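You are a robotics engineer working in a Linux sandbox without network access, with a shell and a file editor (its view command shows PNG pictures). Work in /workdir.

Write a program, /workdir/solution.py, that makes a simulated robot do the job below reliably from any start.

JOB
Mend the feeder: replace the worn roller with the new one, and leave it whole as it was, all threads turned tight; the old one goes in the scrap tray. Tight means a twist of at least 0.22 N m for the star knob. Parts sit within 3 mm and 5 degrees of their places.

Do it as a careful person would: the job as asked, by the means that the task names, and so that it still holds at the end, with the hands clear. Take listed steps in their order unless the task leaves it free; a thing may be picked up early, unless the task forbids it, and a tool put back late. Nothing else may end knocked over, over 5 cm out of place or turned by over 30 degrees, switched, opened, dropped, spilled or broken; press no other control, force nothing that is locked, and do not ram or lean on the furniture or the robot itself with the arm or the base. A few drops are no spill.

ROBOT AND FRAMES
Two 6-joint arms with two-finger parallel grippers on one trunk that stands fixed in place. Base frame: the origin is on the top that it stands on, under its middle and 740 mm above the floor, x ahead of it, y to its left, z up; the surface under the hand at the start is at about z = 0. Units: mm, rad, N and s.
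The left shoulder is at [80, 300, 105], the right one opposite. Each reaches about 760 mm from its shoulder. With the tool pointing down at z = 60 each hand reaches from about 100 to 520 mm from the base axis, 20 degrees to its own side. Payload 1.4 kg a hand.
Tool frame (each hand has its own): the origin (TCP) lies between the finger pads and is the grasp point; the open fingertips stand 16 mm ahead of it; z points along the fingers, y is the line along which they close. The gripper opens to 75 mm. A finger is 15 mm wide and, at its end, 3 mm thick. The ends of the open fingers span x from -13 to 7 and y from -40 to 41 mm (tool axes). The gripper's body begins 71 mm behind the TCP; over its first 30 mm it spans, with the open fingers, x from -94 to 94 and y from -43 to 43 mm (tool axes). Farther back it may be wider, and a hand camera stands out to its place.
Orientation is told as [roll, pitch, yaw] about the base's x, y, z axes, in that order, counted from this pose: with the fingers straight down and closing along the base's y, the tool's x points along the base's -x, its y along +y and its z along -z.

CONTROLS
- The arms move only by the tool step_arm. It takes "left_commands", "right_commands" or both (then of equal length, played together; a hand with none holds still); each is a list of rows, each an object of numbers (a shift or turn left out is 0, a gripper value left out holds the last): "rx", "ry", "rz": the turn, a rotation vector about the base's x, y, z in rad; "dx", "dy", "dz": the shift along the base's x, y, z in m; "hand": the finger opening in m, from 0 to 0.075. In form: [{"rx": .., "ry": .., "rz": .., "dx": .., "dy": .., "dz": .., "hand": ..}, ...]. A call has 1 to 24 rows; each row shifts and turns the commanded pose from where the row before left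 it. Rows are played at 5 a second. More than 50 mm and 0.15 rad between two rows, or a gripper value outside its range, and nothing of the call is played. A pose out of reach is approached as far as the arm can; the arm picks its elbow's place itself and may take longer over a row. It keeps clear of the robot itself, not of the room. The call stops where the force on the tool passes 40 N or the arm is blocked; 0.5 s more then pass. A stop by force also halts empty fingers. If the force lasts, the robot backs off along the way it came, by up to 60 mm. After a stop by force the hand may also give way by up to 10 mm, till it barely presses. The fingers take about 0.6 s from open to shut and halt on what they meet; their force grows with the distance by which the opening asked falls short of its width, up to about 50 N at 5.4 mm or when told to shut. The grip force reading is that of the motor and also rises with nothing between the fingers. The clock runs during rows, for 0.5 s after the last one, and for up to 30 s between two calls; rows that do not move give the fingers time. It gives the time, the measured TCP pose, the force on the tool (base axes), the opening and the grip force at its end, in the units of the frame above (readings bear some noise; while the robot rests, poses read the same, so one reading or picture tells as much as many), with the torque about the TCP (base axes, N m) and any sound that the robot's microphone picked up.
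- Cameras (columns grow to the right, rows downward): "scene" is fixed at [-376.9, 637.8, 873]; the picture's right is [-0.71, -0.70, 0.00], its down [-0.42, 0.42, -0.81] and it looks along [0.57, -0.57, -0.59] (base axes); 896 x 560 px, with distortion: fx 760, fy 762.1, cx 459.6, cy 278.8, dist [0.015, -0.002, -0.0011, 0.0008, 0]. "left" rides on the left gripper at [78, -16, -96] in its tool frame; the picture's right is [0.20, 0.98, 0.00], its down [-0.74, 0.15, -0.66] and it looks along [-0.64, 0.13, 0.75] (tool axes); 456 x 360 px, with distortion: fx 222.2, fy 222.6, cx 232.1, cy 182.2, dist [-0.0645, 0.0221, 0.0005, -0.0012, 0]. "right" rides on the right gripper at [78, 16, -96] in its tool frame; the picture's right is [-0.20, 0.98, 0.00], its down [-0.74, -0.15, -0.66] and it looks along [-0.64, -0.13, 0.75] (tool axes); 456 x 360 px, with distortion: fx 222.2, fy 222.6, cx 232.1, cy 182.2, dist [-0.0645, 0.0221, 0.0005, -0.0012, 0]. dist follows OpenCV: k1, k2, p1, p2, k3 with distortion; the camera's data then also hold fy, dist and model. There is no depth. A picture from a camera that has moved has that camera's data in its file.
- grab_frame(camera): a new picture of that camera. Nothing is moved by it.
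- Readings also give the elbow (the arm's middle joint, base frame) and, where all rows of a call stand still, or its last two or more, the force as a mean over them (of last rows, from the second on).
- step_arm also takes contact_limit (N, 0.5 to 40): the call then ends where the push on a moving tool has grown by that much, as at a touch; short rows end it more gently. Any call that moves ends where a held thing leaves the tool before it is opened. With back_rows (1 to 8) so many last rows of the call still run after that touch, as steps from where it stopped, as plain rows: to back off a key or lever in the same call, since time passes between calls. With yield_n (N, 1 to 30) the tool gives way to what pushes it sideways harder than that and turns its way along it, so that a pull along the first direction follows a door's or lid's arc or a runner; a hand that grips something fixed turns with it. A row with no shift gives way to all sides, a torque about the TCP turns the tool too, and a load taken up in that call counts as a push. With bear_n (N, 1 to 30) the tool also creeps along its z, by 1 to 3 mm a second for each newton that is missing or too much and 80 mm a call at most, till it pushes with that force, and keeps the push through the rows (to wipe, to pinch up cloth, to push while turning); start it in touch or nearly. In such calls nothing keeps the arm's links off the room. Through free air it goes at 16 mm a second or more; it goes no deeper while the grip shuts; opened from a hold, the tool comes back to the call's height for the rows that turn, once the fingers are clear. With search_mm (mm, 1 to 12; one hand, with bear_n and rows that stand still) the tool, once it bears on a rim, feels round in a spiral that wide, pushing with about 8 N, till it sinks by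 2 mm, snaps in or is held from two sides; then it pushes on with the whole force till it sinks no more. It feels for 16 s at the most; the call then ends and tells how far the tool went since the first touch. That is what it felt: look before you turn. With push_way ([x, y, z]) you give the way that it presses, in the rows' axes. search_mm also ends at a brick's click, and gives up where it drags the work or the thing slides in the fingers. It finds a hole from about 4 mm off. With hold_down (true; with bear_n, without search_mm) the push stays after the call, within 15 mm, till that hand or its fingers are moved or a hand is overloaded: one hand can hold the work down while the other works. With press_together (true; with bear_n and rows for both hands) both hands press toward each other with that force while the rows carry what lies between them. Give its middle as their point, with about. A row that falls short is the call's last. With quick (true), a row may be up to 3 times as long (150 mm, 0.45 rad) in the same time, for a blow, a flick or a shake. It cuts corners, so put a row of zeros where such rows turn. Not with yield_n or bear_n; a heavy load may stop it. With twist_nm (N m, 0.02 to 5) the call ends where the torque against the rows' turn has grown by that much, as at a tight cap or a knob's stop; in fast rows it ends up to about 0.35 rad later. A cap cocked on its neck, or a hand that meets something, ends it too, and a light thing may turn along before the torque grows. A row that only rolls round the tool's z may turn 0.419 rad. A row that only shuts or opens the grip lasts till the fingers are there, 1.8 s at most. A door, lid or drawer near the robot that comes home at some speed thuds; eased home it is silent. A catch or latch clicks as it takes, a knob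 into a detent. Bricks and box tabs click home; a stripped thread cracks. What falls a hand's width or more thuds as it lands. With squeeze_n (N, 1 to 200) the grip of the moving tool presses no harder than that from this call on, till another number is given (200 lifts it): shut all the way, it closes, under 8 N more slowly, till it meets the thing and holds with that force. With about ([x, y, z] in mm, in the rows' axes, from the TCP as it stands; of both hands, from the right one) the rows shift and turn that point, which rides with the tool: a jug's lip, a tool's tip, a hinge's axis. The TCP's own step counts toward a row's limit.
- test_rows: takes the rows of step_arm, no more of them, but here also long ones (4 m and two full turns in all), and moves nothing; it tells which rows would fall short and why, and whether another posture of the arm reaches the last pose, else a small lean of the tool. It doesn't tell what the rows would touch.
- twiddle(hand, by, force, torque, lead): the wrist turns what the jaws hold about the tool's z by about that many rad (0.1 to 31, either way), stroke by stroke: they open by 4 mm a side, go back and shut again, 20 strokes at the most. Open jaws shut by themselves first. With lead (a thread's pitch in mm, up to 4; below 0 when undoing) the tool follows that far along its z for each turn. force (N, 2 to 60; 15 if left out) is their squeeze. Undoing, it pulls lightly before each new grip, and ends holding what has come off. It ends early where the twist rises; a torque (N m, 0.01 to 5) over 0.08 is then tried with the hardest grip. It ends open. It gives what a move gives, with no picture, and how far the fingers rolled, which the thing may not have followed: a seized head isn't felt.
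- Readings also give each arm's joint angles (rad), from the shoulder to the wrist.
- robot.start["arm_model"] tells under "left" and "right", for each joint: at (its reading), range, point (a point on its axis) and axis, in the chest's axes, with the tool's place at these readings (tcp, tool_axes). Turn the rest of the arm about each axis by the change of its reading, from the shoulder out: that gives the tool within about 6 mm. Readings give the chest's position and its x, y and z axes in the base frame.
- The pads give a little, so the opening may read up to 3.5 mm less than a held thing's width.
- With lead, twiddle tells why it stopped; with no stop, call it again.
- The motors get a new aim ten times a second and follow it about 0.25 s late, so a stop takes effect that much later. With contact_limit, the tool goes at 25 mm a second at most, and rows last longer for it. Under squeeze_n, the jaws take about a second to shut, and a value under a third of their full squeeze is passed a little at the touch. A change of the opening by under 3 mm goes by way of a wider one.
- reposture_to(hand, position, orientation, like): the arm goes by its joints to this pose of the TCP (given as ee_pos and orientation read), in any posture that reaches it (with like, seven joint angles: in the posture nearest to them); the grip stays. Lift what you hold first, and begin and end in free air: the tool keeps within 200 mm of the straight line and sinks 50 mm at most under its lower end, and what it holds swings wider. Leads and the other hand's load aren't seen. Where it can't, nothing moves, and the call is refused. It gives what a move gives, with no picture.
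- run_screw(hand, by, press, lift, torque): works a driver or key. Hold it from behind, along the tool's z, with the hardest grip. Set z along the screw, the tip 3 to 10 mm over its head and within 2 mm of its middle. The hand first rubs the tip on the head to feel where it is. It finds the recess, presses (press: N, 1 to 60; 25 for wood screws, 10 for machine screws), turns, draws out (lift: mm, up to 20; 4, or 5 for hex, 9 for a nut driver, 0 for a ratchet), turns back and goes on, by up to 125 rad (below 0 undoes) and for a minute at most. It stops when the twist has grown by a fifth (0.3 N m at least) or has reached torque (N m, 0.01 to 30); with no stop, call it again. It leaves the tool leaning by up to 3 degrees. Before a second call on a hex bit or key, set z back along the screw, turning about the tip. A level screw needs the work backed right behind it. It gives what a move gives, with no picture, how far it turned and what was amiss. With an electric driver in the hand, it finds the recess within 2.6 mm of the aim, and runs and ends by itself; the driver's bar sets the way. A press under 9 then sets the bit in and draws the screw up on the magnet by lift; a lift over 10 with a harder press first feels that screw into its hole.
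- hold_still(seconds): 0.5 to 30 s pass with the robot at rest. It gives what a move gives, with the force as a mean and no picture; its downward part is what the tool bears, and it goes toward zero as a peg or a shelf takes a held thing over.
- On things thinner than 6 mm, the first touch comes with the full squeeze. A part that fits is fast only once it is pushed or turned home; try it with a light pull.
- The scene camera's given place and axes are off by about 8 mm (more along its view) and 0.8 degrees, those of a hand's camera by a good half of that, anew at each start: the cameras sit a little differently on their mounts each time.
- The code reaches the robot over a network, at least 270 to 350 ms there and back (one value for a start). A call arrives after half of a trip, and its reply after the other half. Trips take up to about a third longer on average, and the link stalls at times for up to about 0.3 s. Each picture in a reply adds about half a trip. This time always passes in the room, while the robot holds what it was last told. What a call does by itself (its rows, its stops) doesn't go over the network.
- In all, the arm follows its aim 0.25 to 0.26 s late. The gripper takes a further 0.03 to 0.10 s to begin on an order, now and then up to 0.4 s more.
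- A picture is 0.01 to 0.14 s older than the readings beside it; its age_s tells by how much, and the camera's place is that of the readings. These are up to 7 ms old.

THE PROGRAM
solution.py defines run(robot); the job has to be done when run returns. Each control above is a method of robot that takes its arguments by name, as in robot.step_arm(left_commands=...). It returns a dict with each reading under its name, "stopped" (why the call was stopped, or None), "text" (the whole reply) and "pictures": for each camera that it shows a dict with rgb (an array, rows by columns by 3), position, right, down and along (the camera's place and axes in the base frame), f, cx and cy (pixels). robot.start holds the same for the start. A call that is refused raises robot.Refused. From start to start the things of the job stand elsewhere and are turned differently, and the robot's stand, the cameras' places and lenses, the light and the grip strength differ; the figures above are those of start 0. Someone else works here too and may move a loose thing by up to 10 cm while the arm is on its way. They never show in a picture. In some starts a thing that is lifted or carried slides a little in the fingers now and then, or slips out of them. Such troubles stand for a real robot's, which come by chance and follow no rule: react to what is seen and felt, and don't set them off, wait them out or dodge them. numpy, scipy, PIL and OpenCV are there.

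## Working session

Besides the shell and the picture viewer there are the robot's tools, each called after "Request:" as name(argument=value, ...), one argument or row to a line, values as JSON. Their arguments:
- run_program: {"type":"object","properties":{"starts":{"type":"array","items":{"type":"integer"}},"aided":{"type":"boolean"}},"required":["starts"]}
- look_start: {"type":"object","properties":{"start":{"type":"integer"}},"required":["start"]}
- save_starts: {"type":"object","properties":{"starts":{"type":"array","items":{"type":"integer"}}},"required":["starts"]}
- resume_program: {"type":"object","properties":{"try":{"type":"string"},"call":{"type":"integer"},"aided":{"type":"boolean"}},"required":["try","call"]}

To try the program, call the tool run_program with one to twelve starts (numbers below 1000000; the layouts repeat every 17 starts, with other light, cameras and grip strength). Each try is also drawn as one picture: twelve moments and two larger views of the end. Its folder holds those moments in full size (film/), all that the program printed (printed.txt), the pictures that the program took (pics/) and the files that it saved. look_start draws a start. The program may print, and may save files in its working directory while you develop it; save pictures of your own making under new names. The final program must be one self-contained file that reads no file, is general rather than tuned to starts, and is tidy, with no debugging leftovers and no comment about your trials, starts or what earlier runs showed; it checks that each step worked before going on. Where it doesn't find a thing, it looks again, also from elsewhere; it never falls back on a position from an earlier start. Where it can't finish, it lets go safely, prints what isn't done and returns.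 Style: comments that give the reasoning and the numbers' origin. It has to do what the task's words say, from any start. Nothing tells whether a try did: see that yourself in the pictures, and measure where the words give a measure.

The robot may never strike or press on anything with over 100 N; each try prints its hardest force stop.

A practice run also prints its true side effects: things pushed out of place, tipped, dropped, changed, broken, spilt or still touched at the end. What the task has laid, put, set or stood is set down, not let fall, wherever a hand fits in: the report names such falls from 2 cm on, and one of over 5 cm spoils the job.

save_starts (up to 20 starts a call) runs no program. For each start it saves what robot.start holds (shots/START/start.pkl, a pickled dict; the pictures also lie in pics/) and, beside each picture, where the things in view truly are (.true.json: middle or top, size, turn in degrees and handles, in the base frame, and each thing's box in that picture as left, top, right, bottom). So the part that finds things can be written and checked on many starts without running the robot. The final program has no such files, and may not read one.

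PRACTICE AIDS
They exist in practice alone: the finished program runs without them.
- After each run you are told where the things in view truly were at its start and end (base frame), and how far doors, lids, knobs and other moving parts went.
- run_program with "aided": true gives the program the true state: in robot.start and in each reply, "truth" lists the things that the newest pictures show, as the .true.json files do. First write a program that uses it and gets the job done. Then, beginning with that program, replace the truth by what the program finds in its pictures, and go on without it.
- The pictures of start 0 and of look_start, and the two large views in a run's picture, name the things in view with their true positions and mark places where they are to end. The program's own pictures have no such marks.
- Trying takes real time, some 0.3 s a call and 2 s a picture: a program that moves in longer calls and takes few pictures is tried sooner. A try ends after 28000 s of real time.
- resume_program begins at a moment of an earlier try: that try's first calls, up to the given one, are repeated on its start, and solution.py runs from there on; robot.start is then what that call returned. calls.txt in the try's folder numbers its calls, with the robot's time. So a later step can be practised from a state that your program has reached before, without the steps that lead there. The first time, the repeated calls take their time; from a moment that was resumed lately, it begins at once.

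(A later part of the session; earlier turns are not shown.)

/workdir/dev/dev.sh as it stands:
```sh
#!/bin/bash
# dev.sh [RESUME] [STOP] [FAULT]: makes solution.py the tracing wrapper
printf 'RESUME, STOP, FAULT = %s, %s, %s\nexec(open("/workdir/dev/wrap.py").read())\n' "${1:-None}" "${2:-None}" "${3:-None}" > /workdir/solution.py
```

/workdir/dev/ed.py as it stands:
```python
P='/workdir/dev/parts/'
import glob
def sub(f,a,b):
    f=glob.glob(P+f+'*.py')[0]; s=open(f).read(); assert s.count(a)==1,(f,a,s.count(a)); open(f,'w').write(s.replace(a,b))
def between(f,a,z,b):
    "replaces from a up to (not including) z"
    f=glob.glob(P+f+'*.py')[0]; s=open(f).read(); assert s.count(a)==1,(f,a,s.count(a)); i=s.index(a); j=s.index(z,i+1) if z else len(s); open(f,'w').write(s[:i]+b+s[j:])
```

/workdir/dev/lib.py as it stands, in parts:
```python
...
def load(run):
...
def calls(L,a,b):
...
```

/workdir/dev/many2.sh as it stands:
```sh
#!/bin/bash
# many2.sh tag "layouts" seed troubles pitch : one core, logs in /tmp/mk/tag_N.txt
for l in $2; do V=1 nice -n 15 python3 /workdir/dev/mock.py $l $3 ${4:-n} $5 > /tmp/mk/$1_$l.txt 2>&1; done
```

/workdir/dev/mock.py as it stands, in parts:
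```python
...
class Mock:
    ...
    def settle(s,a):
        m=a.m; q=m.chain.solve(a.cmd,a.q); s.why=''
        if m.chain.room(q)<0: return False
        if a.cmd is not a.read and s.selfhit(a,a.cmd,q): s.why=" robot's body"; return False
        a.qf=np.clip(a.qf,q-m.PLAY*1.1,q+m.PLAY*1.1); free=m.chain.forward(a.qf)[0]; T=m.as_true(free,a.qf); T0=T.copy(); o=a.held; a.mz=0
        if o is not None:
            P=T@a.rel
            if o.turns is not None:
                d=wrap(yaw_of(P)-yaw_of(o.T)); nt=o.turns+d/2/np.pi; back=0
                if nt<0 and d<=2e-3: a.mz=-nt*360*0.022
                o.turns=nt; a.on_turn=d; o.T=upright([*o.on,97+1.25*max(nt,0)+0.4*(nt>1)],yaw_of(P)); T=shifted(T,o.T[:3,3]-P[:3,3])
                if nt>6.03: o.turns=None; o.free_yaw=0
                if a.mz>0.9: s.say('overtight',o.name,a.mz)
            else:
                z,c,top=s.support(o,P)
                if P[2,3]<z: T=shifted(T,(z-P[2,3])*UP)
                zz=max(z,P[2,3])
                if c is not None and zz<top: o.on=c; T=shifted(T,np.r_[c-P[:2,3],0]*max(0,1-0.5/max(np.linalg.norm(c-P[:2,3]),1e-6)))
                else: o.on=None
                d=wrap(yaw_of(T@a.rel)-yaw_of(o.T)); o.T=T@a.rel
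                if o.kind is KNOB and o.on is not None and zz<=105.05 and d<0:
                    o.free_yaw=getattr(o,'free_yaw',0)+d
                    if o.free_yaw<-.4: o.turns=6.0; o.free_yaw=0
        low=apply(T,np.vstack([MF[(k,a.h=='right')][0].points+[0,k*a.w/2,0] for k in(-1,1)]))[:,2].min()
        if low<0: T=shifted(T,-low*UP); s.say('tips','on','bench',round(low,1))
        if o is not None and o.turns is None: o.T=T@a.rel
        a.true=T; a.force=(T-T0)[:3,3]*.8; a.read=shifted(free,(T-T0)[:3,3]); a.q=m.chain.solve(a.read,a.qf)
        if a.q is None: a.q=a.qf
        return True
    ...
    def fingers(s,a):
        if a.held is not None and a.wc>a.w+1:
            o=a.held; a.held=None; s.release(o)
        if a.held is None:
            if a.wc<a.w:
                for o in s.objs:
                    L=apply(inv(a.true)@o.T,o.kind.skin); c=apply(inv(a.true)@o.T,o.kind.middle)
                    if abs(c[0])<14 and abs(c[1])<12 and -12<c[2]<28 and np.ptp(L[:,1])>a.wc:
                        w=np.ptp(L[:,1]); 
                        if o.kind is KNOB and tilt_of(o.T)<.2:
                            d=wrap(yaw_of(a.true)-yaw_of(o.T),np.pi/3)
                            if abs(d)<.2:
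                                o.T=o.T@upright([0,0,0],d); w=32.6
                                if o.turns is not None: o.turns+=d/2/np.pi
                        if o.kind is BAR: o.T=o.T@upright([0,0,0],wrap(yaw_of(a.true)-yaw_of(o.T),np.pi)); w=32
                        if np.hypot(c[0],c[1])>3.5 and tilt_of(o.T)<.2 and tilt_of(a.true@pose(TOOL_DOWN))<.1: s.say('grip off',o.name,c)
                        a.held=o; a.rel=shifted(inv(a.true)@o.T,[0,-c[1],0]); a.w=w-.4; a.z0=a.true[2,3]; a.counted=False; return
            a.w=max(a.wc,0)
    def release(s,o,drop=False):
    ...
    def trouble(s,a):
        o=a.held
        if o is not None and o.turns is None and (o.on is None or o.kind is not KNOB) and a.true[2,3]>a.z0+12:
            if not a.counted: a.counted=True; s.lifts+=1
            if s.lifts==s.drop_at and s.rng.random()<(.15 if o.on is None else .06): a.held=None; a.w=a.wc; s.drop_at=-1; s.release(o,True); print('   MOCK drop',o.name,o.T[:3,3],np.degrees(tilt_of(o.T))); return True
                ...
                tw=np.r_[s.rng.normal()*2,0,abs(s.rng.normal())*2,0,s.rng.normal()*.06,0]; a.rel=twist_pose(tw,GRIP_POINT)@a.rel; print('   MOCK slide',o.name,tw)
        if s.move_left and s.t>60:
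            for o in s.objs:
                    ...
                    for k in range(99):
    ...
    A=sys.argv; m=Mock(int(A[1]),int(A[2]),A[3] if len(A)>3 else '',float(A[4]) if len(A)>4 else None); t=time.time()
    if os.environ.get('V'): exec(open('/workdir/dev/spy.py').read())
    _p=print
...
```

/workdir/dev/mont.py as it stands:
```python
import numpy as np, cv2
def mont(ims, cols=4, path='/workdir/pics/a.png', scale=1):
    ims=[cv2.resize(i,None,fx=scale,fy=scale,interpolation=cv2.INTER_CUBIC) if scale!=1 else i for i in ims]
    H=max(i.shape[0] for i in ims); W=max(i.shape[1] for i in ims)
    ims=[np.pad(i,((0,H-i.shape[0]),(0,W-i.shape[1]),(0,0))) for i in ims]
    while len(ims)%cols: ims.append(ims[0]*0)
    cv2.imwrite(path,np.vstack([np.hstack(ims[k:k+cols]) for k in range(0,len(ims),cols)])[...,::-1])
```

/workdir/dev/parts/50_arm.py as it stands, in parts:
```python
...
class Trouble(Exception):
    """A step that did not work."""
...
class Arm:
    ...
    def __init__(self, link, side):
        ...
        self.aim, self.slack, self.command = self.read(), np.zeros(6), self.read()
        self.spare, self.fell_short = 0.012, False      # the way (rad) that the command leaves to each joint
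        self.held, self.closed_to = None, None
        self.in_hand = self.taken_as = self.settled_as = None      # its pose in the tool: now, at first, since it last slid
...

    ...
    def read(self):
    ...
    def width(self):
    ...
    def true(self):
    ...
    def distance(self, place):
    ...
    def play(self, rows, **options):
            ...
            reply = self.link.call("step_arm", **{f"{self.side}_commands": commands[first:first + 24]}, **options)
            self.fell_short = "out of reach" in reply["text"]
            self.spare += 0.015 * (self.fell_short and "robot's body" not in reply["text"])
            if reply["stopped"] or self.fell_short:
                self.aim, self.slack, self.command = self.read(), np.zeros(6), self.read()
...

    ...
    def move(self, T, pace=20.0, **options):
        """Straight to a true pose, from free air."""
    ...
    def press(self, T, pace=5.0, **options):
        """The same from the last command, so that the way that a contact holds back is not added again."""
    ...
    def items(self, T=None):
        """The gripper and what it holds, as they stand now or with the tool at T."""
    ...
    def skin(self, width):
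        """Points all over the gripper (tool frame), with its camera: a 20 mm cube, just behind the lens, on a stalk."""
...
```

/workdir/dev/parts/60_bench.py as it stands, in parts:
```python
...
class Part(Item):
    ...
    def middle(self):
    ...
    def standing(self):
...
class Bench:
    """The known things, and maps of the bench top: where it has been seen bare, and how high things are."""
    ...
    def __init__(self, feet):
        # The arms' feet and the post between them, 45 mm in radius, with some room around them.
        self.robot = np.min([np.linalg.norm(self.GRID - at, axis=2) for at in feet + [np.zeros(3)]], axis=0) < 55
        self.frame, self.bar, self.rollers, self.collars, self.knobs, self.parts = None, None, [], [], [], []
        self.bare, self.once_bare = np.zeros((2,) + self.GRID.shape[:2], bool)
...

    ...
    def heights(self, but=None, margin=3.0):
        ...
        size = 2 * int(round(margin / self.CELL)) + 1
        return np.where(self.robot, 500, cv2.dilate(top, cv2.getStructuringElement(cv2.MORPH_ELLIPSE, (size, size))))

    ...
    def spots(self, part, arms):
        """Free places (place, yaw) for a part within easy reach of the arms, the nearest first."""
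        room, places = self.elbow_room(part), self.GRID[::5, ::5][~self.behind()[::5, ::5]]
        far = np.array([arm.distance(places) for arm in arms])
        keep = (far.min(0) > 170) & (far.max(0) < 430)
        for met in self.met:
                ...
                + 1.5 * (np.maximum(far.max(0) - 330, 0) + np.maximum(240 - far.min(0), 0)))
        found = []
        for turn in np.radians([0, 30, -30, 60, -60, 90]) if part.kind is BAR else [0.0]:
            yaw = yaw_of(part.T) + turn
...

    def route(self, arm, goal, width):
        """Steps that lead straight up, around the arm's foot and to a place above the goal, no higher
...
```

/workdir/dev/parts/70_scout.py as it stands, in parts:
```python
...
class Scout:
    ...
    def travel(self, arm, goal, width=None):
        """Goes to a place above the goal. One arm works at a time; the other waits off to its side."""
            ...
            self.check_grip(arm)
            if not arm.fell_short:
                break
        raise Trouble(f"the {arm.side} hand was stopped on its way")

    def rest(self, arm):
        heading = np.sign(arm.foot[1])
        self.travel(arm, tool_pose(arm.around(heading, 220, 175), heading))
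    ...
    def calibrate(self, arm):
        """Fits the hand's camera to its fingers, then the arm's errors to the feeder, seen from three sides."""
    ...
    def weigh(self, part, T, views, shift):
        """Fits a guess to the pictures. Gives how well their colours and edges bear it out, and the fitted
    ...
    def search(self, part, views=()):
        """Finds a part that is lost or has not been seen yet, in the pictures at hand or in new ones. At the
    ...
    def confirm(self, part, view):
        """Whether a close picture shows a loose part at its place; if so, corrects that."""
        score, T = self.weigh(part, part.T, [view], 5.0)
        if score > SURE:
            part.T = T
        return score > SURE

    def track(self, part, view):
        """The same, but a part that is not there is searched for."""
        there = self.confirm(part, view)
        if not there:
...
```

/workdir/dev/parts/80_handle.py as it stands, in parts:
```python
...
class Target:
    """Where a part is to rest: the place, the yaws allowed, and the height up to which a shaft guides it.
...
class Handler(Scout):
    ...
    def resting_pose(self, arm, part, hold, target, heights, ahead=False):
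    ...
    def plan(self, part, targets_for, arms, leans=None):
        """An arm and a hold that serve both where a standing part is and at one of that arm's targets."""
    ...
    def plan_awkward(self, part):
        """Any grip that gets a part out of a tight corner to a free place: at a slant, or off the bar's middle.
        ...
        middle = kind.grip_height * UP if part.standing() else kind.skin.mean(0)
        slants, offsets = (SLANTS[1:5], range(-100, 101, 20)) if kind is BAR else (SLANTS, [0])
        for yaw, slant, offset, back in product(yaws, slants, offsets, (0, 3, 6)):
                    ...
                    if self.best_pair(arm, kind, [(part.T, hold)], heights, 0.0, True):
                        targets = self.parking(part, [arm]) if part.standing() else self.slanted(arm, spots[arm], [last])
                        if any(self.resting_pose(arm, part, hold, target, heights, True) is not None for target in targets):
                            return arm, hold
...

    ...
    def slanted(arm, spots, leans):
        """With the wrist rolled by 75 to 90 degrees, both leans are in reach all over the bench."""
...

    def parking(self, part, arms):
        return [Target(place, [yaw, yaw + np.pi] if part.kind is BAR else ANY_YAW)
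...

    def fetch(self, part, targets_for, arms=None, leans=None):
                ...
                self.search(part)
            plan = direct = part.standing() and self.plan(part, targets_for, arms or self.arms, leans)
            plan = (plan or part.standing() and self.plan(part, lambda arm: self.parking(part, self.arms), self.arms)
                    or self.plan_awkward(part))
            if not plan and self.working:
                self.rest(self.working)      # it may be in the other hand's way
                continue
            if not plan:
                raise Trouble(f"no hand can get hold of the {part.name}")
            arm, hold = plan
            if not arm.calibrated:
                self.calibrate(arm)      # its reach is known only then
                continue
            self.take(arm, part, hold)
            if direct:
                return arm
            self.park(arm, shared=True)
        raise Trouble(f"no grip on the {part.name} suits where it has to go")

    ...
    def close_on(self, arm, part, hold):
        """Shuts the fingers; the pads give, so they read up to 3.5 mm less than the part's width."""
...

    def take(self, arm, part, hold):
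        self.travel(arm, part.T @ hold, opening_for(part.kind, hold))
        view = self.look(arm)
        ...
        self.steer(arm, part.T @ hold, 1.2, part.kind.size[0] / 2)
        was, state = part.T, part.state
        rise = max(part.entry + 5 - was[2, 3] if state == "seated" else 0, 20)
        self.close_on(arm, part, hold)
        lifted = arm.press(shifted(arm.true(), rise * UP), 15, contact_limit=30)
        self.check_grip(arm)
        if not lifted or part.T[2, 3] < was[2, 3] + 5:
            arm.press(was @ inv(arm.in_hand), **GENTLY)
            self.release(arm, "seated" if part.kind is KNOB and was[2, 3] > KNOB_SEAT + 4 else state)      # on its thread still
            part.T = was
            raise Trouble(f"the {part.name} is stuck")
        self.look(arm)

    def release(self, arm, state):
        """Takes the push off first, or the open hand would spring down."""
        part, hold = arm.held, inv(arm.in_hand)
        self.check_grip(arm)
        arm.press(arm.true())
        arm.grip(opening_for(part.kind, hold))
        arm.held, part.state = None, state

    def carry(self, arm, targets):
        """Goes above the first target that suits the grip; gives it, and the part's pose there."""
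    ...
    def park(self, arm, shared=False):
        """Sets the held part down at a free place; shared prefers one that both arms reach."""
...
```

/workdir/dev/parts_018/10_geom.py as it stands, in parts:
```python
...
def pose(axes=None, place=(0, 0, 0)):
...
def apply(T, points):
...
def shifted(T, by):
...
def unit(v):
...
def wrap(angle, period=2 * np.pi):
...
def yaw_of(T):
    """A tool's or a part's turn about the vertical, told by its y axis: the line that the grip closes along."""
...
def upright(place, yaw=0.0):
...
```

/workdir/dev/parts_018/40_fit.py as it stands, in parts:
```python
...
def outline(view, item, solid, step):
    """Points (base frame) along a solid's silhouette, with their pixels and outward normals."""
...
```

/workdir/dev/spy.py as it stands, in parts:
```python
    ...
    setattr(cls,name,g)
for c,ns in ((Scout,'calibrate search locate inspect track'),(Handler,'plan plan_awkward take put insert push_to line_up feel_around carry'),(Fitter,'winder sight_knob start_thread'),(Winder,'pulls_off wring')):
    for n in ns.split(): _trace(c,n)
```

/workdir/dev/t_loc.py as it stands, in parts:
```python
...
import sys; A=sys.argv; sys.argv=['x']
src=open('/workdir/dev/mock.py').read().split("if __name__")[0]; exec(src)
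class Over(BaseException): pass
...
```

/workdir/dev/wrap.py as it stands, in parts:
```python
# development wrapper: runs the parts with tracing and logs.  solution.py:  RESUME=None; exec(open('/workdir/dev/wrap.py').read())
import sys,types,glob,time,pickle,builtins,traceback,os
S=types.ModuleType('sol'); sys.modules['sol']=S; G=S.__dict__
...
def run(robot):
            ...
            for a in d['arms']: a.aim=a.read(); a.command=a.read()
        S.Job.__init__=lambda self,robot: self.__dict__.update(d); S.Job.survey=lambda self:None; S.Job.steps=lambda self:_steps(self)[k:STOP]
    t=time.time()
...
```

```bash
cd /workdir; python3 - <<'E'
exec(open('/workdir/dev/ed.py').read())
# distance from the robot as a chart
sub('60','''        # The arms' feet and the post between them, 45 mm in radius, with some room around them.
        self.robot = np.min([np.linalg.norm(self.GRID - at, axis=2) for at in feet + [np.zeros(3)]], axis=0) < 55
''','''        self.pillars = np.array(feet + [np.zeros(3)])      # the arms' feet and the post between them, 45 mm in radius
        self.from_robot = np.linalg.norm(self.GRID[:, :, None] - self.pillars, axis=3).min(2)
''')
sub('60','np.where(self.robot, 500,','np.where(self.from_robot < 55, 500,')
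between('60','''        far = np.array([arm.distance(places) for arm in arms])
''','''        found = []
''','''        far, near = np.max([arm.distance(places) for arm in arms], axis=0), self.at(self.from_robot, places)
        keep = (near > 170) & (far < 430)
        for met in self.met:
            keep &= np.linalg.norm((places - met[:3, 3])[:, :2], axis=1) > 45
        cost = (np.linalg.norm((places - part.middle())[:, :2], axis=1)
                + 1.5 * (np.maximum(far - 330, 0) + np.maximum(240 - near, 0)))
        places, cost = places[keep], cost[keep]
''')
sub('60','''    def route(self, arm, goal, width):''','''    def ways_out(self, part):
        """Places to which a part on the bench can slide in a straight line, those with the most room first."""
        heights, points = self.heights(part, 0), apply(part.T, part.kind.skin)
        room = self.CELL * cv2.distanceTransform((self.once_bare & (heights == 0)).astype(np.uint8), cv2.DIST_L2, 5)
        worth = np.minimum(self.from_robot, 240) + np.minimum(room, 80)
        ways = [rot(angle * UP) @ [length, 0, 0] for angle in np.arange(0, 6.28, np.pi / 8) for length in (50, 100)]
        places = [part.T[:3, 3] + way for way in ways
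                  if not any(self.at(heights, points + share * way).any() for share in (0.2, 0.4, 0.6, 0.8, 1.0, 1.1))]
        return sorted((place for place in places if self.at(worth, place) > self.at(worth, part.T[:3, 3]) + 20),
                      key=lambda place: -self.at(worth, place))

    def route(self, arm, goal, width):''')
sub('50','''            self.fell_short = "out of reach" in reply["text"]
            self.spare += 0.015 * (self.fell_short and "robot's body" not in reply["text"])
''','''            self.fell_short, self.too_near = "out of reach" in reply["text"], "would meet" in reply["text"]
            self.spare += 0.015 * (self.fell_short and not self.too_near)
''')
sub('50','''        self.spare, self.fell_short = 0.012, False      # the way (rad) that the command leaves to each joint
''','''        self.spare = 0.012      # the way (rad) that the command leaves to each joint
        self.fell_short = self.too_near = False      # the last call ended early; it did so to spare the robot itself
''')
sub('70','''            if not arm.fell_short:
                break
''','''            if not arm.fell_short:
                break
            if arm.too_near:
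                away = (apply(arm.true(), arm.skin(arm.width()))[:, None] - self.bench.pillars).reshape(-1, 3) * [1, 1, 0]
                arm.move(shifted(arm.true(), 9 * unit(min(away, key=np.linalg.norm))))
''')
sub('70','''        score, T = self.weigh(part, part.T, [view], 5.0)
        if score > SURE:
            part.T = T
        return score > SURE
''','''        score, T = self.weigh(part, part.T, [view], 5.0)
        # A bar that has moved along by one or two of its holes still suits most of its old outline.
        rivals = [T @ pose(None, [x, 0, 0]) for x in (-117, -58, 58, 117) if part.kind is BAR]
        there = score > SURE and all(self.weigh(part, rival, [view], 5.0)[0] < score + 0.05 for rival in rivals)
        if there:
            part.T = T
        return there
''')
sub('80','''(SLANTS[1:5], range(-100, 101, 20))''','''(SLANTS[1:6], range(-120, 121, 20))''')
sub('80','''                        targets = self.parking(part, [arm]) if part.standing() else self.slanted(arm, spots[arm], [last])
''','''                        targets = (self.sliding(part) if kind is BAR else self.parking(part, [arm]) if part.standing()
                                   else self.slanted(arm, spots[arm], [last]))
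''')
sub('80','''    def parking(self, part, arms):''','''    def sliding(self, part):
        return [Target(place, [yaw_of(part.T)]) for place in self.bench.ways_out(part)]

    def parking(self, part, arms):''')
between('80','''            plan = direct = part.standing()''','''        raise Trouble(f"no grip on the''','''            direct = part.standing() and self.plan(part, targets_for, arms or self.arms, leans)
            upright_plan = direct or part.standing() and self.plan(part, lambda arm: self.parking(part, self.arms), self.arms)
            arm, hold = upright_plan or self.plan_awkward(part) or (None, None)
            if arm is None and self.working is None:
                raise Trouble(f"no hand can get hold of the {part.name}")
            if arm is None:
                self.rest(self.working)      # it may be in the other hand's way
            elif not arm.calibrated:
                self.calibrate(arm)      # its reach is known only then
            elif part.kind is BAR and not upright_plan:
                self.drag(arm, part, hold)
            else:
                self.take(arm, part, hold)
                if direct:
                    return arm
                self.park(arm, shared=True)
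''')
sub('80','''    def take(self, arm, part, hold):
        self.travel''','''    def grasp(self, arm, part, hold):
        self.travel''')
sub('80','''        was, state = part.T, part.state
        rise = max(part.entry + 5 - was[2, 3] if state == "seated" else 0, 20)
        self.close_on(arm, part, hold)
''','''        self.close_on(arm, part, hold)

    def drag(self, arm, part, hold):
        """Slides the bar along the bench: gripped near its end and lifted, it would tip in the fingers."""
        heights, targets = self.bench.heights(part, 0), self.sliding(part)
        self.grasp(arm, part, hold)
        poses = (self.resting_pose(arm, part, hold, target, heights) for target in targets)
        goal = next((T for T in poses if T is not None), part.T)
        arm.press(shifted(arm.true(), (goal - part.T)[:3, 3] * [1, 1, 0]), 10, **GENTLY)
        self.release(arm, "loose")
        self.travel(arm, arm.true())
        self.search(part)

    def take(self, arm, part, hold):
        state = part.state
        self.grasp(arm, part, hold)
        was = part.T
        rise = max(part.entry + 5 - was[2, 3] if state == "seated" else 0, 20)
''')
s=open('dev/mock.py').read()
s=s.replace('''s.why=" robot's body"''','''s.why=" would meet the robot's body"''')
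s=s.replace("if abs(c[0])<14 and abs(c[1])<12 and -12<c[2]<28 and","if o.kind is BAR and abs(x:=apply(inv(o.T)@a.true,GRIP_POINT)[0])<130: c=apply(inv(a.true)@o.T,[x,0,7])\n                    if abs(c[0])<14 and abs(c[1])<12 and -12<c[2]<28 and")
s=s.replace("        if s.move_left and s.t>60:","        if os.environ.get('BAR') and s.objs[6].on is None and s.objs[6] is not a.held and a.true[2,3]>100 and not hasattr(s,'bar_set'): x,y,w=map(float,os.environ['BAR'].split(',')); s.objs[6].T=upright([x,y,0],np.radians(w)); s.bar_set=1\n        if s.move_left and s.t>60:")
open('dev/mock.py','w').write(s)
s=open('dev/spy.py').read().replace('plan_awkward take','plan_awkward drag take'); open('dev/spy.py','w').write(s)
E
(BAR=92,208,58 V=1 timeout 500 python3 dev/mock.py 11 5 n > /tmp/a.txt 2>&1 & V=1 timeout 500 python3 dev/mock.py 15 6 mms > /tmp/b.txt 2>&1; wait); grep -A32 'done: put on the collar' /tmp/a.txt | cut -c1-150; tail -1 /tmp/a.txt; grep -E 'MOCK|RESULT|Error|^[0-9]+ [a-z]' /tmp/b.txt | grep -v -E 'done:|slide'
```

```text
357 done: put on the collar
357    plan bar _ _ None -> (left,<[0.0, 0.0, 19.0] y180 t0>)  
362    locate bar _ 0.10 -> True  
376    locate bar _ 0.28 -> True  1.6s
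376    inspect bar -> True  2.8s
376    search bar _ -> None  3.4s
376    track bar _ -> False  3.5s
376 the bar was not where it had been
376    plan bar _ _ None -> None  
376    plan bar _ _ -> None  
378    plan_awkward bar -> (left,<[127.4, 0.0, 23.2] y0 t28>)  
388    track bar _ -> True  
408    locate bar _ 0.10 -> True  
415    locate bar _ 0.28 -> True  2.0s
415    inspect bar -> True  2.8s
415    search bar -> None  5.1s
415    drag left bar <[127.4, 0.0, 23.2] y0 t28> -> None  7.1s
415    plan bar _ _ None -> (left,<[0.0, 0.0, 19.0] y180 t0>)  
418    track bar _ -> True  
427    take left bar <[0.0, 0.0, 19.0] y180 t0> -> None  1.7s
429    MOCK t=429 OUT of reach would meet the robot's body [140.53  64.47  73.98]
433    carry left _ -> (_,<[318.5, 200.8, 83.0] y90 t0>)  
436    line_up left <[318.5, 200.8, 83.0] y90 t0> -> None  
437    push_to left <[318.5, 200.8, 83.0] y90 t0> 101.50 2 -> True  
439    push_to left <[318.5, 200.8, 83.0] y90 t0> 83.00 6 -> True  
442    insert left -> None  1.5s
442 done: put on the bar
442    winder right knob -> W(left,0,90)  
442    plan right knob _ _ _ -> (left,<[0.0, 0.0, 24.0] y-0 t0>)  
445    track right knob _ -> True  
454    take left right knob <[0.0, 0.0, 24.0] y-0 t0> -> None  
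457    carry left _ -> (_,<[318.5, 85.8, 97.0] y-14 t0>)  
459    line_up left <[318.5, 85.8, 97.0] y-14 t0> -> None  
RESULT ['11', '5', 'n'] ('OK', [0.43, 0.43]) tests 17 sim 657 calls 293 pics 70 cpu 40 (mock 18)
258    MOCK moved bar [-8.56 61.19  0.  ]
356    MOCK moved knob1 [-9.38 61.58  0.  ]
362 the bar was not where it had been
514 the left knob was not where it had been
RESULT ['15', '6', 'mms'] ('OK', [0.43, 0.32]) tests 6 sim 622 calls 270 pics 68 cpu 40 (mock 18)
```

```bash
cd /workdir; python3 - <<'E'
s=open('dev/wrap.py').read()
s=s.replace("        S.Job.__init__=lambda","""        for n,v in S.Bench([a.foot for a in d['arms']]).__dict__.items(): d['bench'].__dict__.setdefault(n,v)
        S.Job.__init__=lambda""")
open('dev/wrap.py','w').write(s)
E
dev/dev.sh '"/workdir/runs/017_start28/state_181.pkl"' 8; (nohup sh -c 'dev/many2.sh c "0 1 2 3 4 5 6 7 8 9 10 11 12 13 14 15 16" 7 msd' >/dev/null 2>&1 &)
```

```text
(no output)
```

Request:
resume_program(
  try="018_start28",
  call=182,
)

```text
start 28: the program ran to its end; ended at 577 s after 144 calls; force stops 0; side effects: none; picture: runs/023_start28/film.png
truly, at the start (base frame, mm): rubber roller middle [320.0, 260.0, 43.0], turned -90.0 degrees; brass collar middle [320.0, 260.0, 73.0], turned -90.0 degrees; new roller middle [255.0, 461.0, 21.0], turned -178.0 degrees; brass collar middle [320.0, 200.0, 73.0], turned -90.0 degrees; rubber roller middle [320.0, 140.0, 43.0], turned -90.0 degrees; brass collar middle [320.0, 140.0, 73.0], turned -90.0 degrees; bridge bar middle [320.0, 200.0, 90.0], turned -90.0 degrees; star knob middle [320.0, 315.0, 110.0], turned -90.0 degrees; star knob middle [320.0, 85.0, 110.0], turned -90.0 degrees; worn roller middle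 [320.0, 200.0, 43.0], turned -90.0 degrees; scrap tray top [275.0, -47.0, 4.0], turned -104.0 degrees; leaflet middle [597.0, 171.0, 133.0], turned -109.0 degrees; edge band roll middle [650.0, -300.0, 11.0], turned -65.0 degrees; scrap tray middle [275.0, -47.0, 18.0], turned -104.0 degrees
truly, at the end (base frame, mm): rubber roller middle [320.0, 260.0, 43.0], turned -90.0 degrees; brass collar middle [320.0, 260.0, 73.0], turned -90.0 degrees; new roller middle [320.0, 200.0, 43.0], turned 43.0 degrees; brass collar middle [320.0, 200.0, 73.0], turned -95.0 degrees; rubber roller middle [320.0, 140.0, 43.0], turned -90.0 degrees; brass collar middle [320.0, 140.0, 73.0], turned -90.0 degrees; bridge bar middle [320.0, 201.0, 90.0], turned -90.0 degrees; star knob middle [316.0, 411.0, 13.0], turned -62.0 degrees; star knob middle [201.0, 97.0, 13.0], turned -61.0 degrees; worn roller middle [270.0, -46.0, 25.0], turned -77.0 degrees; scrap tray top [275.0, -47.0, 4.0], turned -104.0 degrees
431 #8 the bar was not where it had been
571 #143 done: put on the bar
576 #144 END real 220 cpu 27
```

```bash
cd /workdir; tail -n +12 runs/023_start28/trace.txt | cut -c1-170; python3 - <<'E'
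exec(open('/workdir/dev/lib.py').read())
L=load('023_start28'); calls(L,9,150)
E
```

```text
431 #8    plan bar _ _ None -> None  
431 #8    plan bar _ _ -> None  
431 #20    plan_awkward bar -> (left,<[123.8, 0.0, 21.4] y0 t17>)  
450 #23      look left fixed 0.74/128 moved [ 0.7  1.1 -0.2] [ 0.4 -0.1 -0.2]
450 #23    track bar _ -> True  
454 #25      look left NOT FIXED 1.00/18 moved [0. 0. 0.] [0. 0. 0.]
470 #34      look left fixed 0.87/234 moved [-0.6  0.  -0.2] [-0.   0.2 -0. ]
470 #34    locate bar _ 0.10 -> True  1.7s
474 #36      look left fixed 0.89/241 moved [-0.  -0.2  0. ] [-0.  -0.  -0.1]
480 #38      look left fixed 0.90/107 moved [-0.5  0.5 -0.2] [0.  0.2 0.1]
480 #38    locate bar _ 0.28 -> True  2.2s
480 #38    inspect bar -> True  2.9s
480 #38    search bar -> None  5.1s
480 #38    drag left bar <[123.8, 0.0, 21.4] y0 t17> -> None  6.6s
480 #56    plan bar _ _ None -> None  
480 #74    plan bar _ _ -> None  
480 #106    plan_awkward bar -> (left,<[-40.0, -0.0, 22.0] y180 t0>)  
508 #108      look left NOT FIXED 0.00/0 moved [0. 0. 0.] [0. 0. 0.]
508 #108    track bar _ -> True  
513 #110      look left NOT FIXED 0.00/0 moved [0. 0. 0.] [0. 0. 0.]
529 #119      look left fixed 0.93/345 moved [-0.5 -0.3 -0. ] [ 0.   0.1 -0.2]
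529 #119    locate bar _ 0.10 -> True  2.0s
533 #121      look left fixed 0.91/268 moved [0.1 0.  0.1] [-0.1 -0.   0. ]
539 #123      look left fixed 0.94/295 moved [-0.8  0.1 -0. ] [-0.2  0.1  0.2]
539 #123    locate bar _ 0.28 -> True  3.5s
539 #123    inspect bar -> True  4.3s
539 #123    search bar -> None  6.7s
539 #123    drag left bar <[-40.0, -0.0, 22.0] y180 t0> -> None  7.9s
539 #124    plan bar _ _ None -> (left,<[0.0, 0.0, 22.0] y180 t0>)  
546 #126      look left fixed 1.00/63 moved [-0.2  0.5 -0.7] [0.1 0.1 0.2]
546 #126    track bar _ -> True  
550 #128      look left NOT FIXED 0.00/0 moved [0. 0. 0.] [0. 0. 0.]
555 #132      look left NOT FIXED 1.00/10 moved [0. 0. 0.] [0. 0. 0.] held 0.97 [ 0.95  0.27  0.05  0.    0.39 -0.26]
555 #132    take left bar <[0.0, 0.0, 22.0] y180 t0> -> None  
559 #133    carry left _ -> (_,<[321.0, 200.9, 83.0] y91 t0>)  
559 #134      look left fixed 0.88/165 moved [ 0.8 -1.4  0.5] [-0.  -0.1 -0.3] held 0.93 [ 0.96  0.27  0.01  0.    0.44 -0.27]
564 #139      look left fixed 0.95/189 moved [-0.8  0.2  0.1] [ 0.1  0.1 -0. ] held 0.94 [ 0.95  0.26 -0.01  0.    0.43 -0.26]
564 #139    line_up left <[321.0, 200.9, 83.0] y91 t0> -> None  
566 #140    push_to left <[321.0, 200.9, 83.0] y91 t0> 101.50 2 -> True  
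568 #141    push_to left <[321.0, 200.9, 83.0] y91 t0> 83.00 6 -> True  
571 #143    insert left -> None  
571 #143 done: put on the bar
576 #144 END real 220 cpu 27
21 left 24 {} d [133.5  80.7 -77.1] rz141 -> [250.7, 242.2, 93.4] [ 1.8 14.2 -8.1] F [-4.5, 0.4, -1.2] M [0.01, -0.07, -0.07] w 49.8 
22 left 15 {} d [-89.9  71.6 -18.5] rz70 -> [165.3, 314.1, 75.5] [ 0.3 20.2 62.3] F [2.7, 0.5, 1.5] M [0.02, 0.0, 0.08] w 49.8 
24 left 3 {'contact_limit': 20} d [  0.   -4.4 -51.1] rz-1 -> [162.6, 309.2, 25.8] [ 1.2 21.2 61.8] F [-0.3, 0.7, 1.5] M [-0.02, 0.05, 0.0] w 49.8 
26 left 1 {} d [ 3.5  1.7 -0.4] rz-0 -> [165.4, 310.7, 23.5] [ 0.5 20.2 61.3] F [1.7, 0.4, 1.0] M [0.0, 0.02, 0.0] w 49.8 
27 left 1 {} d [0. 0. 0.] rz0 -> [166.3, 311.0, 23.4] [ 0.3 19.9 61.2] F [-0.7, 0.5, 0.4] M [-0.18, 0.16, -0.01] w 31.7 
29 left 5 {'contact_limit': 20} d [ 18.1 -42.6  -0.7] rz-0 -> [179.7, 270.4, 23.4] [ 1.3 19.5 60.2] F [0.8, 2.9, 0.6] M [-0.16, 0.18, -0.13] w 31.7 
30 left 1 {} d [-4.9  3.5  0.6] rz-1 -> [178.8, 270.5, 23.5] [ 1.2 19.4 60.2] F [1.7, 1.4, -0.1] M [-0.12, 0.13, 0.07] w 31.7 
31 left 1 {} d [0. 0. 0.] rz0 -> [178.7, 270.7, 23.6] [ 1.1 19.4 60. ] F [-0.5, -0.8, -0.2] M [-0.04, -0.05, 0.03] w 49.8 
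32 left 5 {} d [ 4.4  1.2 54.3] rz-0 -> [182.4, 273.0, 75.0] [ 0.5 18.9 59.5] F [0.1, -1.0, -1.8] M [-0.04, -0.02, 0.02] w 49.8 
33 left 20 {} d [ -68.8 -121.3   97.1] rz-80 -> [114.8, 149.0, 175.5] [ -4.9  -0.5 -21. ] F [1.4, -2.0, 2.8] M [0.01, 0.02, -0.02] w 74.9 
35 left 3 {} d [1.4 3.1 0.7] rz-1 -> [115.6, 152.8, 175.8] [ -5.1  -0.9 -21.5] F [-0.5, -1.6, 0.9] M [-0.02, 0.0, 0.02] w 74.9 
37 left 19 {} d [ 0.5  6.4 -2.9] rz-94 -> [116.6, 158.4, 171.5] [   1.4   -3.7 -115.3] F [2.4, -1.8, 2.6] M [0.01, 0.06, -0.04] w 74.9 
107 left 5 {} d [-31.1  -8.3 -77.5] rz-6 -> [87.8, 149.6, 94.1] [  -3.4    0.7 -120.6] F [1.5, -0.5, 2.9] M [0.06, -0.04, -0.01] w 49.8 
109 left 4 {'contact_limit': 20} d [ -2.8   2.2 -71.8] rz-0 -> [84.2, 151.7, 23.6] [  -3.5    0.9 -120.8] F [0.9, 0.4, 1.3] M [0.03, -0.04, -0.03] w 49.8 
111 left 1 {} d [ 1.5  0.1 -4.1] rz-0 -> [85.4, 152.0, 20.1] [  -3.5    1.  -120.7] F [-0.1, -1.0, 2.2] M [0.05, -0.04, 0.01] w 49.8 
112 left 1 {} d [0. 0. 0.] rz0 -> [85.1, 152.0, 20.1] [  -3.5    1.  -121. ] F [1.2, -0.1, 2.4] M [0.08, 0.02, -0.02] w 31.7 
114 left 5 {'contact_limit': 20} d [ 45.9 -26.3   2.4] rz-0 -> [125.0, 133.7, 20.2] [  -4.6    0.2 -120.9] F [-1.9, 1.5, -1.5] M [0.02, 0.03, 0.05] w 31.7 
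115 left 2 {} d [-7.1  8.1  1. ] rz0 -> [122.8, 135.1, 20.2] [  -4.6    0.2 -121.3] F [2.3, -3.4, -0.7] M [-0.08, 0.05, 0.0] w 31.7 
116 left 1 {} d [0. 0. 0.] rz0 -> [122.6, 135.2, 20.2] [  -4.6    0.2 -121. ] F [1.7, -1.9, -0.1] M [0.02, 0.04, -0.04] w 49.8 
117 left 5 {} d [ 1.3 -4.2 52.5] rz-0 -> [122.3, 134.5, 73.4] [  -4.5   -0.1 -120.8] F [-0.4, -0.8, -1.8] M [-0.01, -0.01, 0.01] w 49.8 
118 left 17 {} d [20.7 33.7 97.8] rz84 -> [145.9, 163.3, 173.3] [ -3.2  -0.2 -37. ] F [1.1, -1.7, 0.5] M [-0.07, -0.08, 0.02] w 74.6 
120 left 6 {} d [-0.2 -1.6  0.9] rz26 -> [144.8, 165.1, 173.5] [ -3.9  -0.2 -11.9] F [-0.2, -2.7, 2.4] M [0.04, -0.02, -0.04] w 74.6 
122 left 19 {} d [-0.6  3.7 -0.9] rz-92 -> [145.6, 169.1, 172.6] [   1.    -3.7 -103.8] F [1.4, -1.5, 2.4] M [-0.03, 0.02, -0.02] w 74.6 
125 left 6 {} d [  -0.2   -3.  -105.4] rz-18 -> [144.4, 165.3, 71.3] [  -3.6    0.1 -120.6] F [0.6, 0.0, 2.4] M [0.03, 0.02, 0.05] w 49.8 
127 left 3 {'contact_limit': 20} d [ -0.3   1.4 -50.5] rz-1 -> [142.6, 165.2, 20.1] [  -4.     0.4 -121.2] F [-0.4, 0.4, 1.0] M [-0.02, 0.01, 0.0] w 49.8 
129 left 1 {} d [2.9 0.2 0.7] rz0 -> [144.6, 166.4, 19.2] [  -3.3   -0.2 -121.2] F [-1.8, -1.6, -0.1] M [0.04, -0.01, 0.06] w 49.8 
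130 left 1 {} d [0. 0. 0.] rz0 -> [144.6, 166.5, 19.4] [  -3.2   -0.4 -121.2] F [0.5, -2.6, 1.0] M [0.11, 0.03, 0.0] w 31.7 
131 left 2 {'contact_limit': 30} d [ 1.6 -2.8 24.1] rz-0 -> [144.7, 166.3, 37.8] [  -3.2   -1.2 -121.5] F [0.2, -0.1, -3.9] M [-0.02, 0.0, -0.06] w 31.7 
133 left 12 {} d [172.2  40.6  97.9] rz35 -> [315.3, 205.6, 135.0] [ -4.2  -0.6 -86.5] F [-4.9, 1.3, -5.0] M [-0.02, -0.01, 0.06] w 31.7 
135 left 1 {} d [-1.1  1.4 -4.9] rz-0 -> [317.5, 205.2, 128.3] [ -3.6  -1.  -87. ] F [3.0, -2.2, -1.6] M [0.0, 0.06, 0.0] w 31.7 
136 left 1 {} d [-2.9  1.4  1.2] rz1 -> [315.6, 205.2, 129.5] [ -3.7  -0.9 -86.6] F [0.2, -0.3, -3.9] M [-0.06, 0.0, -0.04] w 31.7 
137 left 1 {} d [ 2.4 -0.  -0.5] rz-0 -> [316.9, 205.5, 129.7] [ -3.5  -1.1 -86.6] F [1.8, -0.4, -2.6] M [0.02, 0.04, 0.03] w 31.7 
138 left 1 {} d [-0.6  0.4 -0.4] rz-0 -> [316.9, 205.4, 129.4] [ -3.5  -1.  -87. ] F [2.3, -0.7, -0.8] M [0.0, 0.04, -0.04] w 31.7 
140 left 3 {'contact_limit': 20} d [  0.2   0.1 -11.2] rz0 -> [316.9, 205.7, 119.5] [ -3.5  -1.1 -86.9] F [1.6, -0.8, -2.0] M [-0.04, 0.05, -0.04] w 31.7 
141 left 5 {'contact_limit': 20} d [ -0.1  -0.2 -26.7] rz-0 -> [317.2, 206.1, 102.0] [ -3.2  -1.  -86.7] F [1.1, -1.5, 4.1] M [-0.13, -0.12, 0.03] w 31.7 
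142 left 2 {} d [ 2.3 -0.3 14. ] rz0 -> [317.3, 206.3, 102.7] [ -3.2  -1.1 -86.7] F [-1.4, -0.8, -3.5] M [0.02, 0.04, 0.0] w 31.7 
143 left 1 {} d [0. 0. 0.] rz0 -> [318.2, 207.6, 103.1] [ -2.9  -0.7 -86.7] F [-0.2, 0.2, -2.5] M [-0.06, 0.04, 0.01] w 50.8 
144 left 21 {} d [-127.8  269.7   67.6] rz146 -> [194.4, 479.3, 177.7] [-1.4  0.2 59. ] F [1.1, 1.2, 0.5] M [0.03, -0.06, 0.01] w 50.8 
```

```bash
cd /workdir; ls; ls dev dev/parts; for l in $(seq 0 16); do echo "== $l"; grep -E 'MOCK|RESULT|Error|^[0-9]+ [a-z]' /tmp/mk/c_$l.txt | grep -v -E 'done:|slide' | tail -8; done
```

```text
dev
pics
runs
shots
solution.py
start0
dev:
Ts.pkl
Ts2.pkl
__pycache__
build.py
dev.sh
ed.py
fits.pkl
head.txt
lib.py
many.sh
many2.sh
mock.py
mont.py
parts
parts_013
parts_014
parts_015
parts_016
parts_018
replay.py
spy.py
t_b.py
t_ba.py
t_ba2.py
t_col.py
t_crop.py
t_err.py
t_err2.py
t_find.py
t_find2.py
t_fing.py
t_fit.py
t_held.py
t_lay.py
t_loc.py
t_m2.py
t_model.py
t_mount.py
t_play.py
t_play2.py
t_reach.py
t_reach2.py
t_rect.py
t_refit.py
t_self.py
t_show.py
t_tray.py
t_tri.py
t_truth.py
t_v1.py
t_z.py
wrap.py
xlib.py
xlib2.py
xlib3.py

dev/parts:
10_geom.py
20_cam.py
30_model.py
40_fit.py
45_find.py
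50_arm.py
60_bench.py
70_scout.py
80_handle.py
85_knob.py
90_job.py
== 0
301    MOCK moved bar [-0.65 26.94  0.  ]
313    MOCK moved bar [ 27.33 -34.32   0.  ]
407 the bar was not where it had been
445    MOCK drop knob0 [ 244.06 -222.3    17.5 ] 90.0
445 the right knob slipped out of the fingers
RESULT ['0', '7', 'msd'] ('OK', [0.32, 0.43]) tests 8 sim 761 calls 338 pics 90 cpu 49 (mock 20)
== 1
343    MOCK moved knob0 [ 18.9  -50.32   0.  ]
363    MOCK moved collar1 [-43.28  -5.22   0.  ]
384 the collar was not where it had been
398    MOCK drop collar1 [217.82  40.4   12.  ] 90.0
398 the collar slipped out of the fingers
522 the right knob was not where it had been
RESULT ['1', '7', 'msd'] ('OK', [0.43, 0.43]) tests 5 sim 757 calls 335 pics 86 cpu 42 (mock 20)
== 2
76    MOCK moved new [-34.42  35.92   0.  ]
321 the new roller was not where it had been
333    MOCK moved knob1 [8.73 0.03 0.  ]
416    MOCK drop knob0 [365.05  64.67  17.5 ] 90.0
416 the right knob slipped out of the fingers
619 the left knob has turned in the fingers
RESULT ['2', '7', 'msd'] ('OK', [0.43, 0.43]) tests 2 sim 738 calls 337 pics 91 cpu 47 (mock 22)
== 3
237    MOCK drop bar [190.  433.9   0. ] 0.0
237 the bar slipped out of the fingers
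283    MOCK moved knob1 [ 2.88 15.03  0.  ]
314    MOCK moved knob1 [-56.22 -39.21   0.  ]
571 the left knob was not where it had been
RESULT ['3', '7', 'msd'] ('OK', [0.43, 0.43]) tests 9 sim 679 calls 296 pics 75 cpu 42 (mock 19)
== 4
114    MOCK moved new [16.33  3.15  0.  ]
272    MOCK moved knob0 [-17.01 -41.35   0.  ]
317 the new roller was not where it had been
411 the right knob was not where it had been
424    MOCK drop knob0 [351.2   23.96   9.37] 64.0
424 the right knob slipped out of the fingers
RESULT ['4', '7', 'msd'] ('OK', [0.43, 0.43]) tests 5 sim 690 calls 307 pics 81 cpu 38 (mock 17)
== 5
70    MOCK moved new [-24.99  62.18   0.  ]
133    MOCK moved new [ 42.71 -24.35   0.  ]
354 the new roller was not where it had been
422    MOCK drop bar [191.76 143.44   0.  ] 8.537736462515939e-07
422 the bar slipped out of the fingers
RESULT ['5', '7', 'msd'] ('OK', [0.32, 0.43]) tests 10 sim 697 calls 303 pics 77 cpu 40 (mock 18)
== 6
312    MOCK moved knob1 [-63.54  50.21   0.  ]
386    MOCK t=386 COLLISION bar frame 2.9 [370.54 251.37 130.91]
524 the left knob was not where it had been
536    MOCK drop knob1 [277.69 515.5   17.5 ] 90.0
536 the left knob slipped out of the fingers
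RESULT ['6', '7', 'msd'] ('OK', [0.43, 0.43]) tests 3 sim 698 calls 310 pics 80 cpu 41 (mock 18)
== 7
301    MOCK moved bar [-26.4   39.72   0.  ]
319    MOCK drop worn [296.69 360.65   0.  ] 0.0
319 the worn roller slipped out of the fingers
329    MOCK moved knob1 [-27.66  32.19   0.  ]
432 the bar was not where it had been
595 the left knob was not where it had been
RESULT ['7', '7', 'msd'] ('OK', [0.32, 0.43]) tests 13 sim 706 calls 312 pics 79 cpu 44 (mock 20)
== 8
70    MOCK moved new [-47.45  45.26   0.  ]
== 9
== 10
== 11
== 12
== 13
== 14
== 15
== 16grep: /tmp/mk/c_9.txt: No such file or directory
grep: /tmp/mk/c_10.txt: No such file or directory
grep: /tmp/mk/c_11.txt: No such file or directory
grep: /tmp/mk/c_12.txt: No such file or directory
grep: /tmp/mk/c_13.txt: No such file or directory
grep: /tmp/mk/c_14.txt: No such file or directory
grep: /tmp/mk/c_15.txt: No such file or directory
grep: /tmp/mk/c_16.txt: No such file or directory
```

```bash
cd /workdir; wc -l dev/parts/*; cat dev/head.txt; cat dev/build.py
```

```text
   132 dev/parts/10_geom.py
   101 dev/parts/20_cam.py
   171 dev/parts/30_model.py
   231 dev/parts/40_fit.py
   138 dev/parts/45_find.py
   289 dev/parts/50_arm.py
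   200 dev/parts/60_bench.py
   294 dev/parts/70_scout.py
   323 dev/parts/80_handle.py
   191 dev/parts/85_knob.py
   151 dev/parts/90_job.py
  2221 total
"""Mends the feeder: takes off the knobs, the bar and the worn roller's collar, scraps the worn roller, and
builds it all up again with the new one. Lengths are in mm, angles in rad, poses are 4x4 matrices.

The arms read degrees wrong, so every close picture is fitted to the feeder's known outline and corrects
them. Every step checks its result and can be begun again from the state that it finds."""
import glob,re
text=open('/workdir/dev/head.txt').read()+'\n\n\n'.join(open(f).read().strip('\n') for f in sorted(glob.glob('/workdir/dev/parts/*.py')))+'\n'
compile(text,'solution.py','exec'); open('/workdir/solution.py','w').write(text); print(text.count('\n'),'lines')
```

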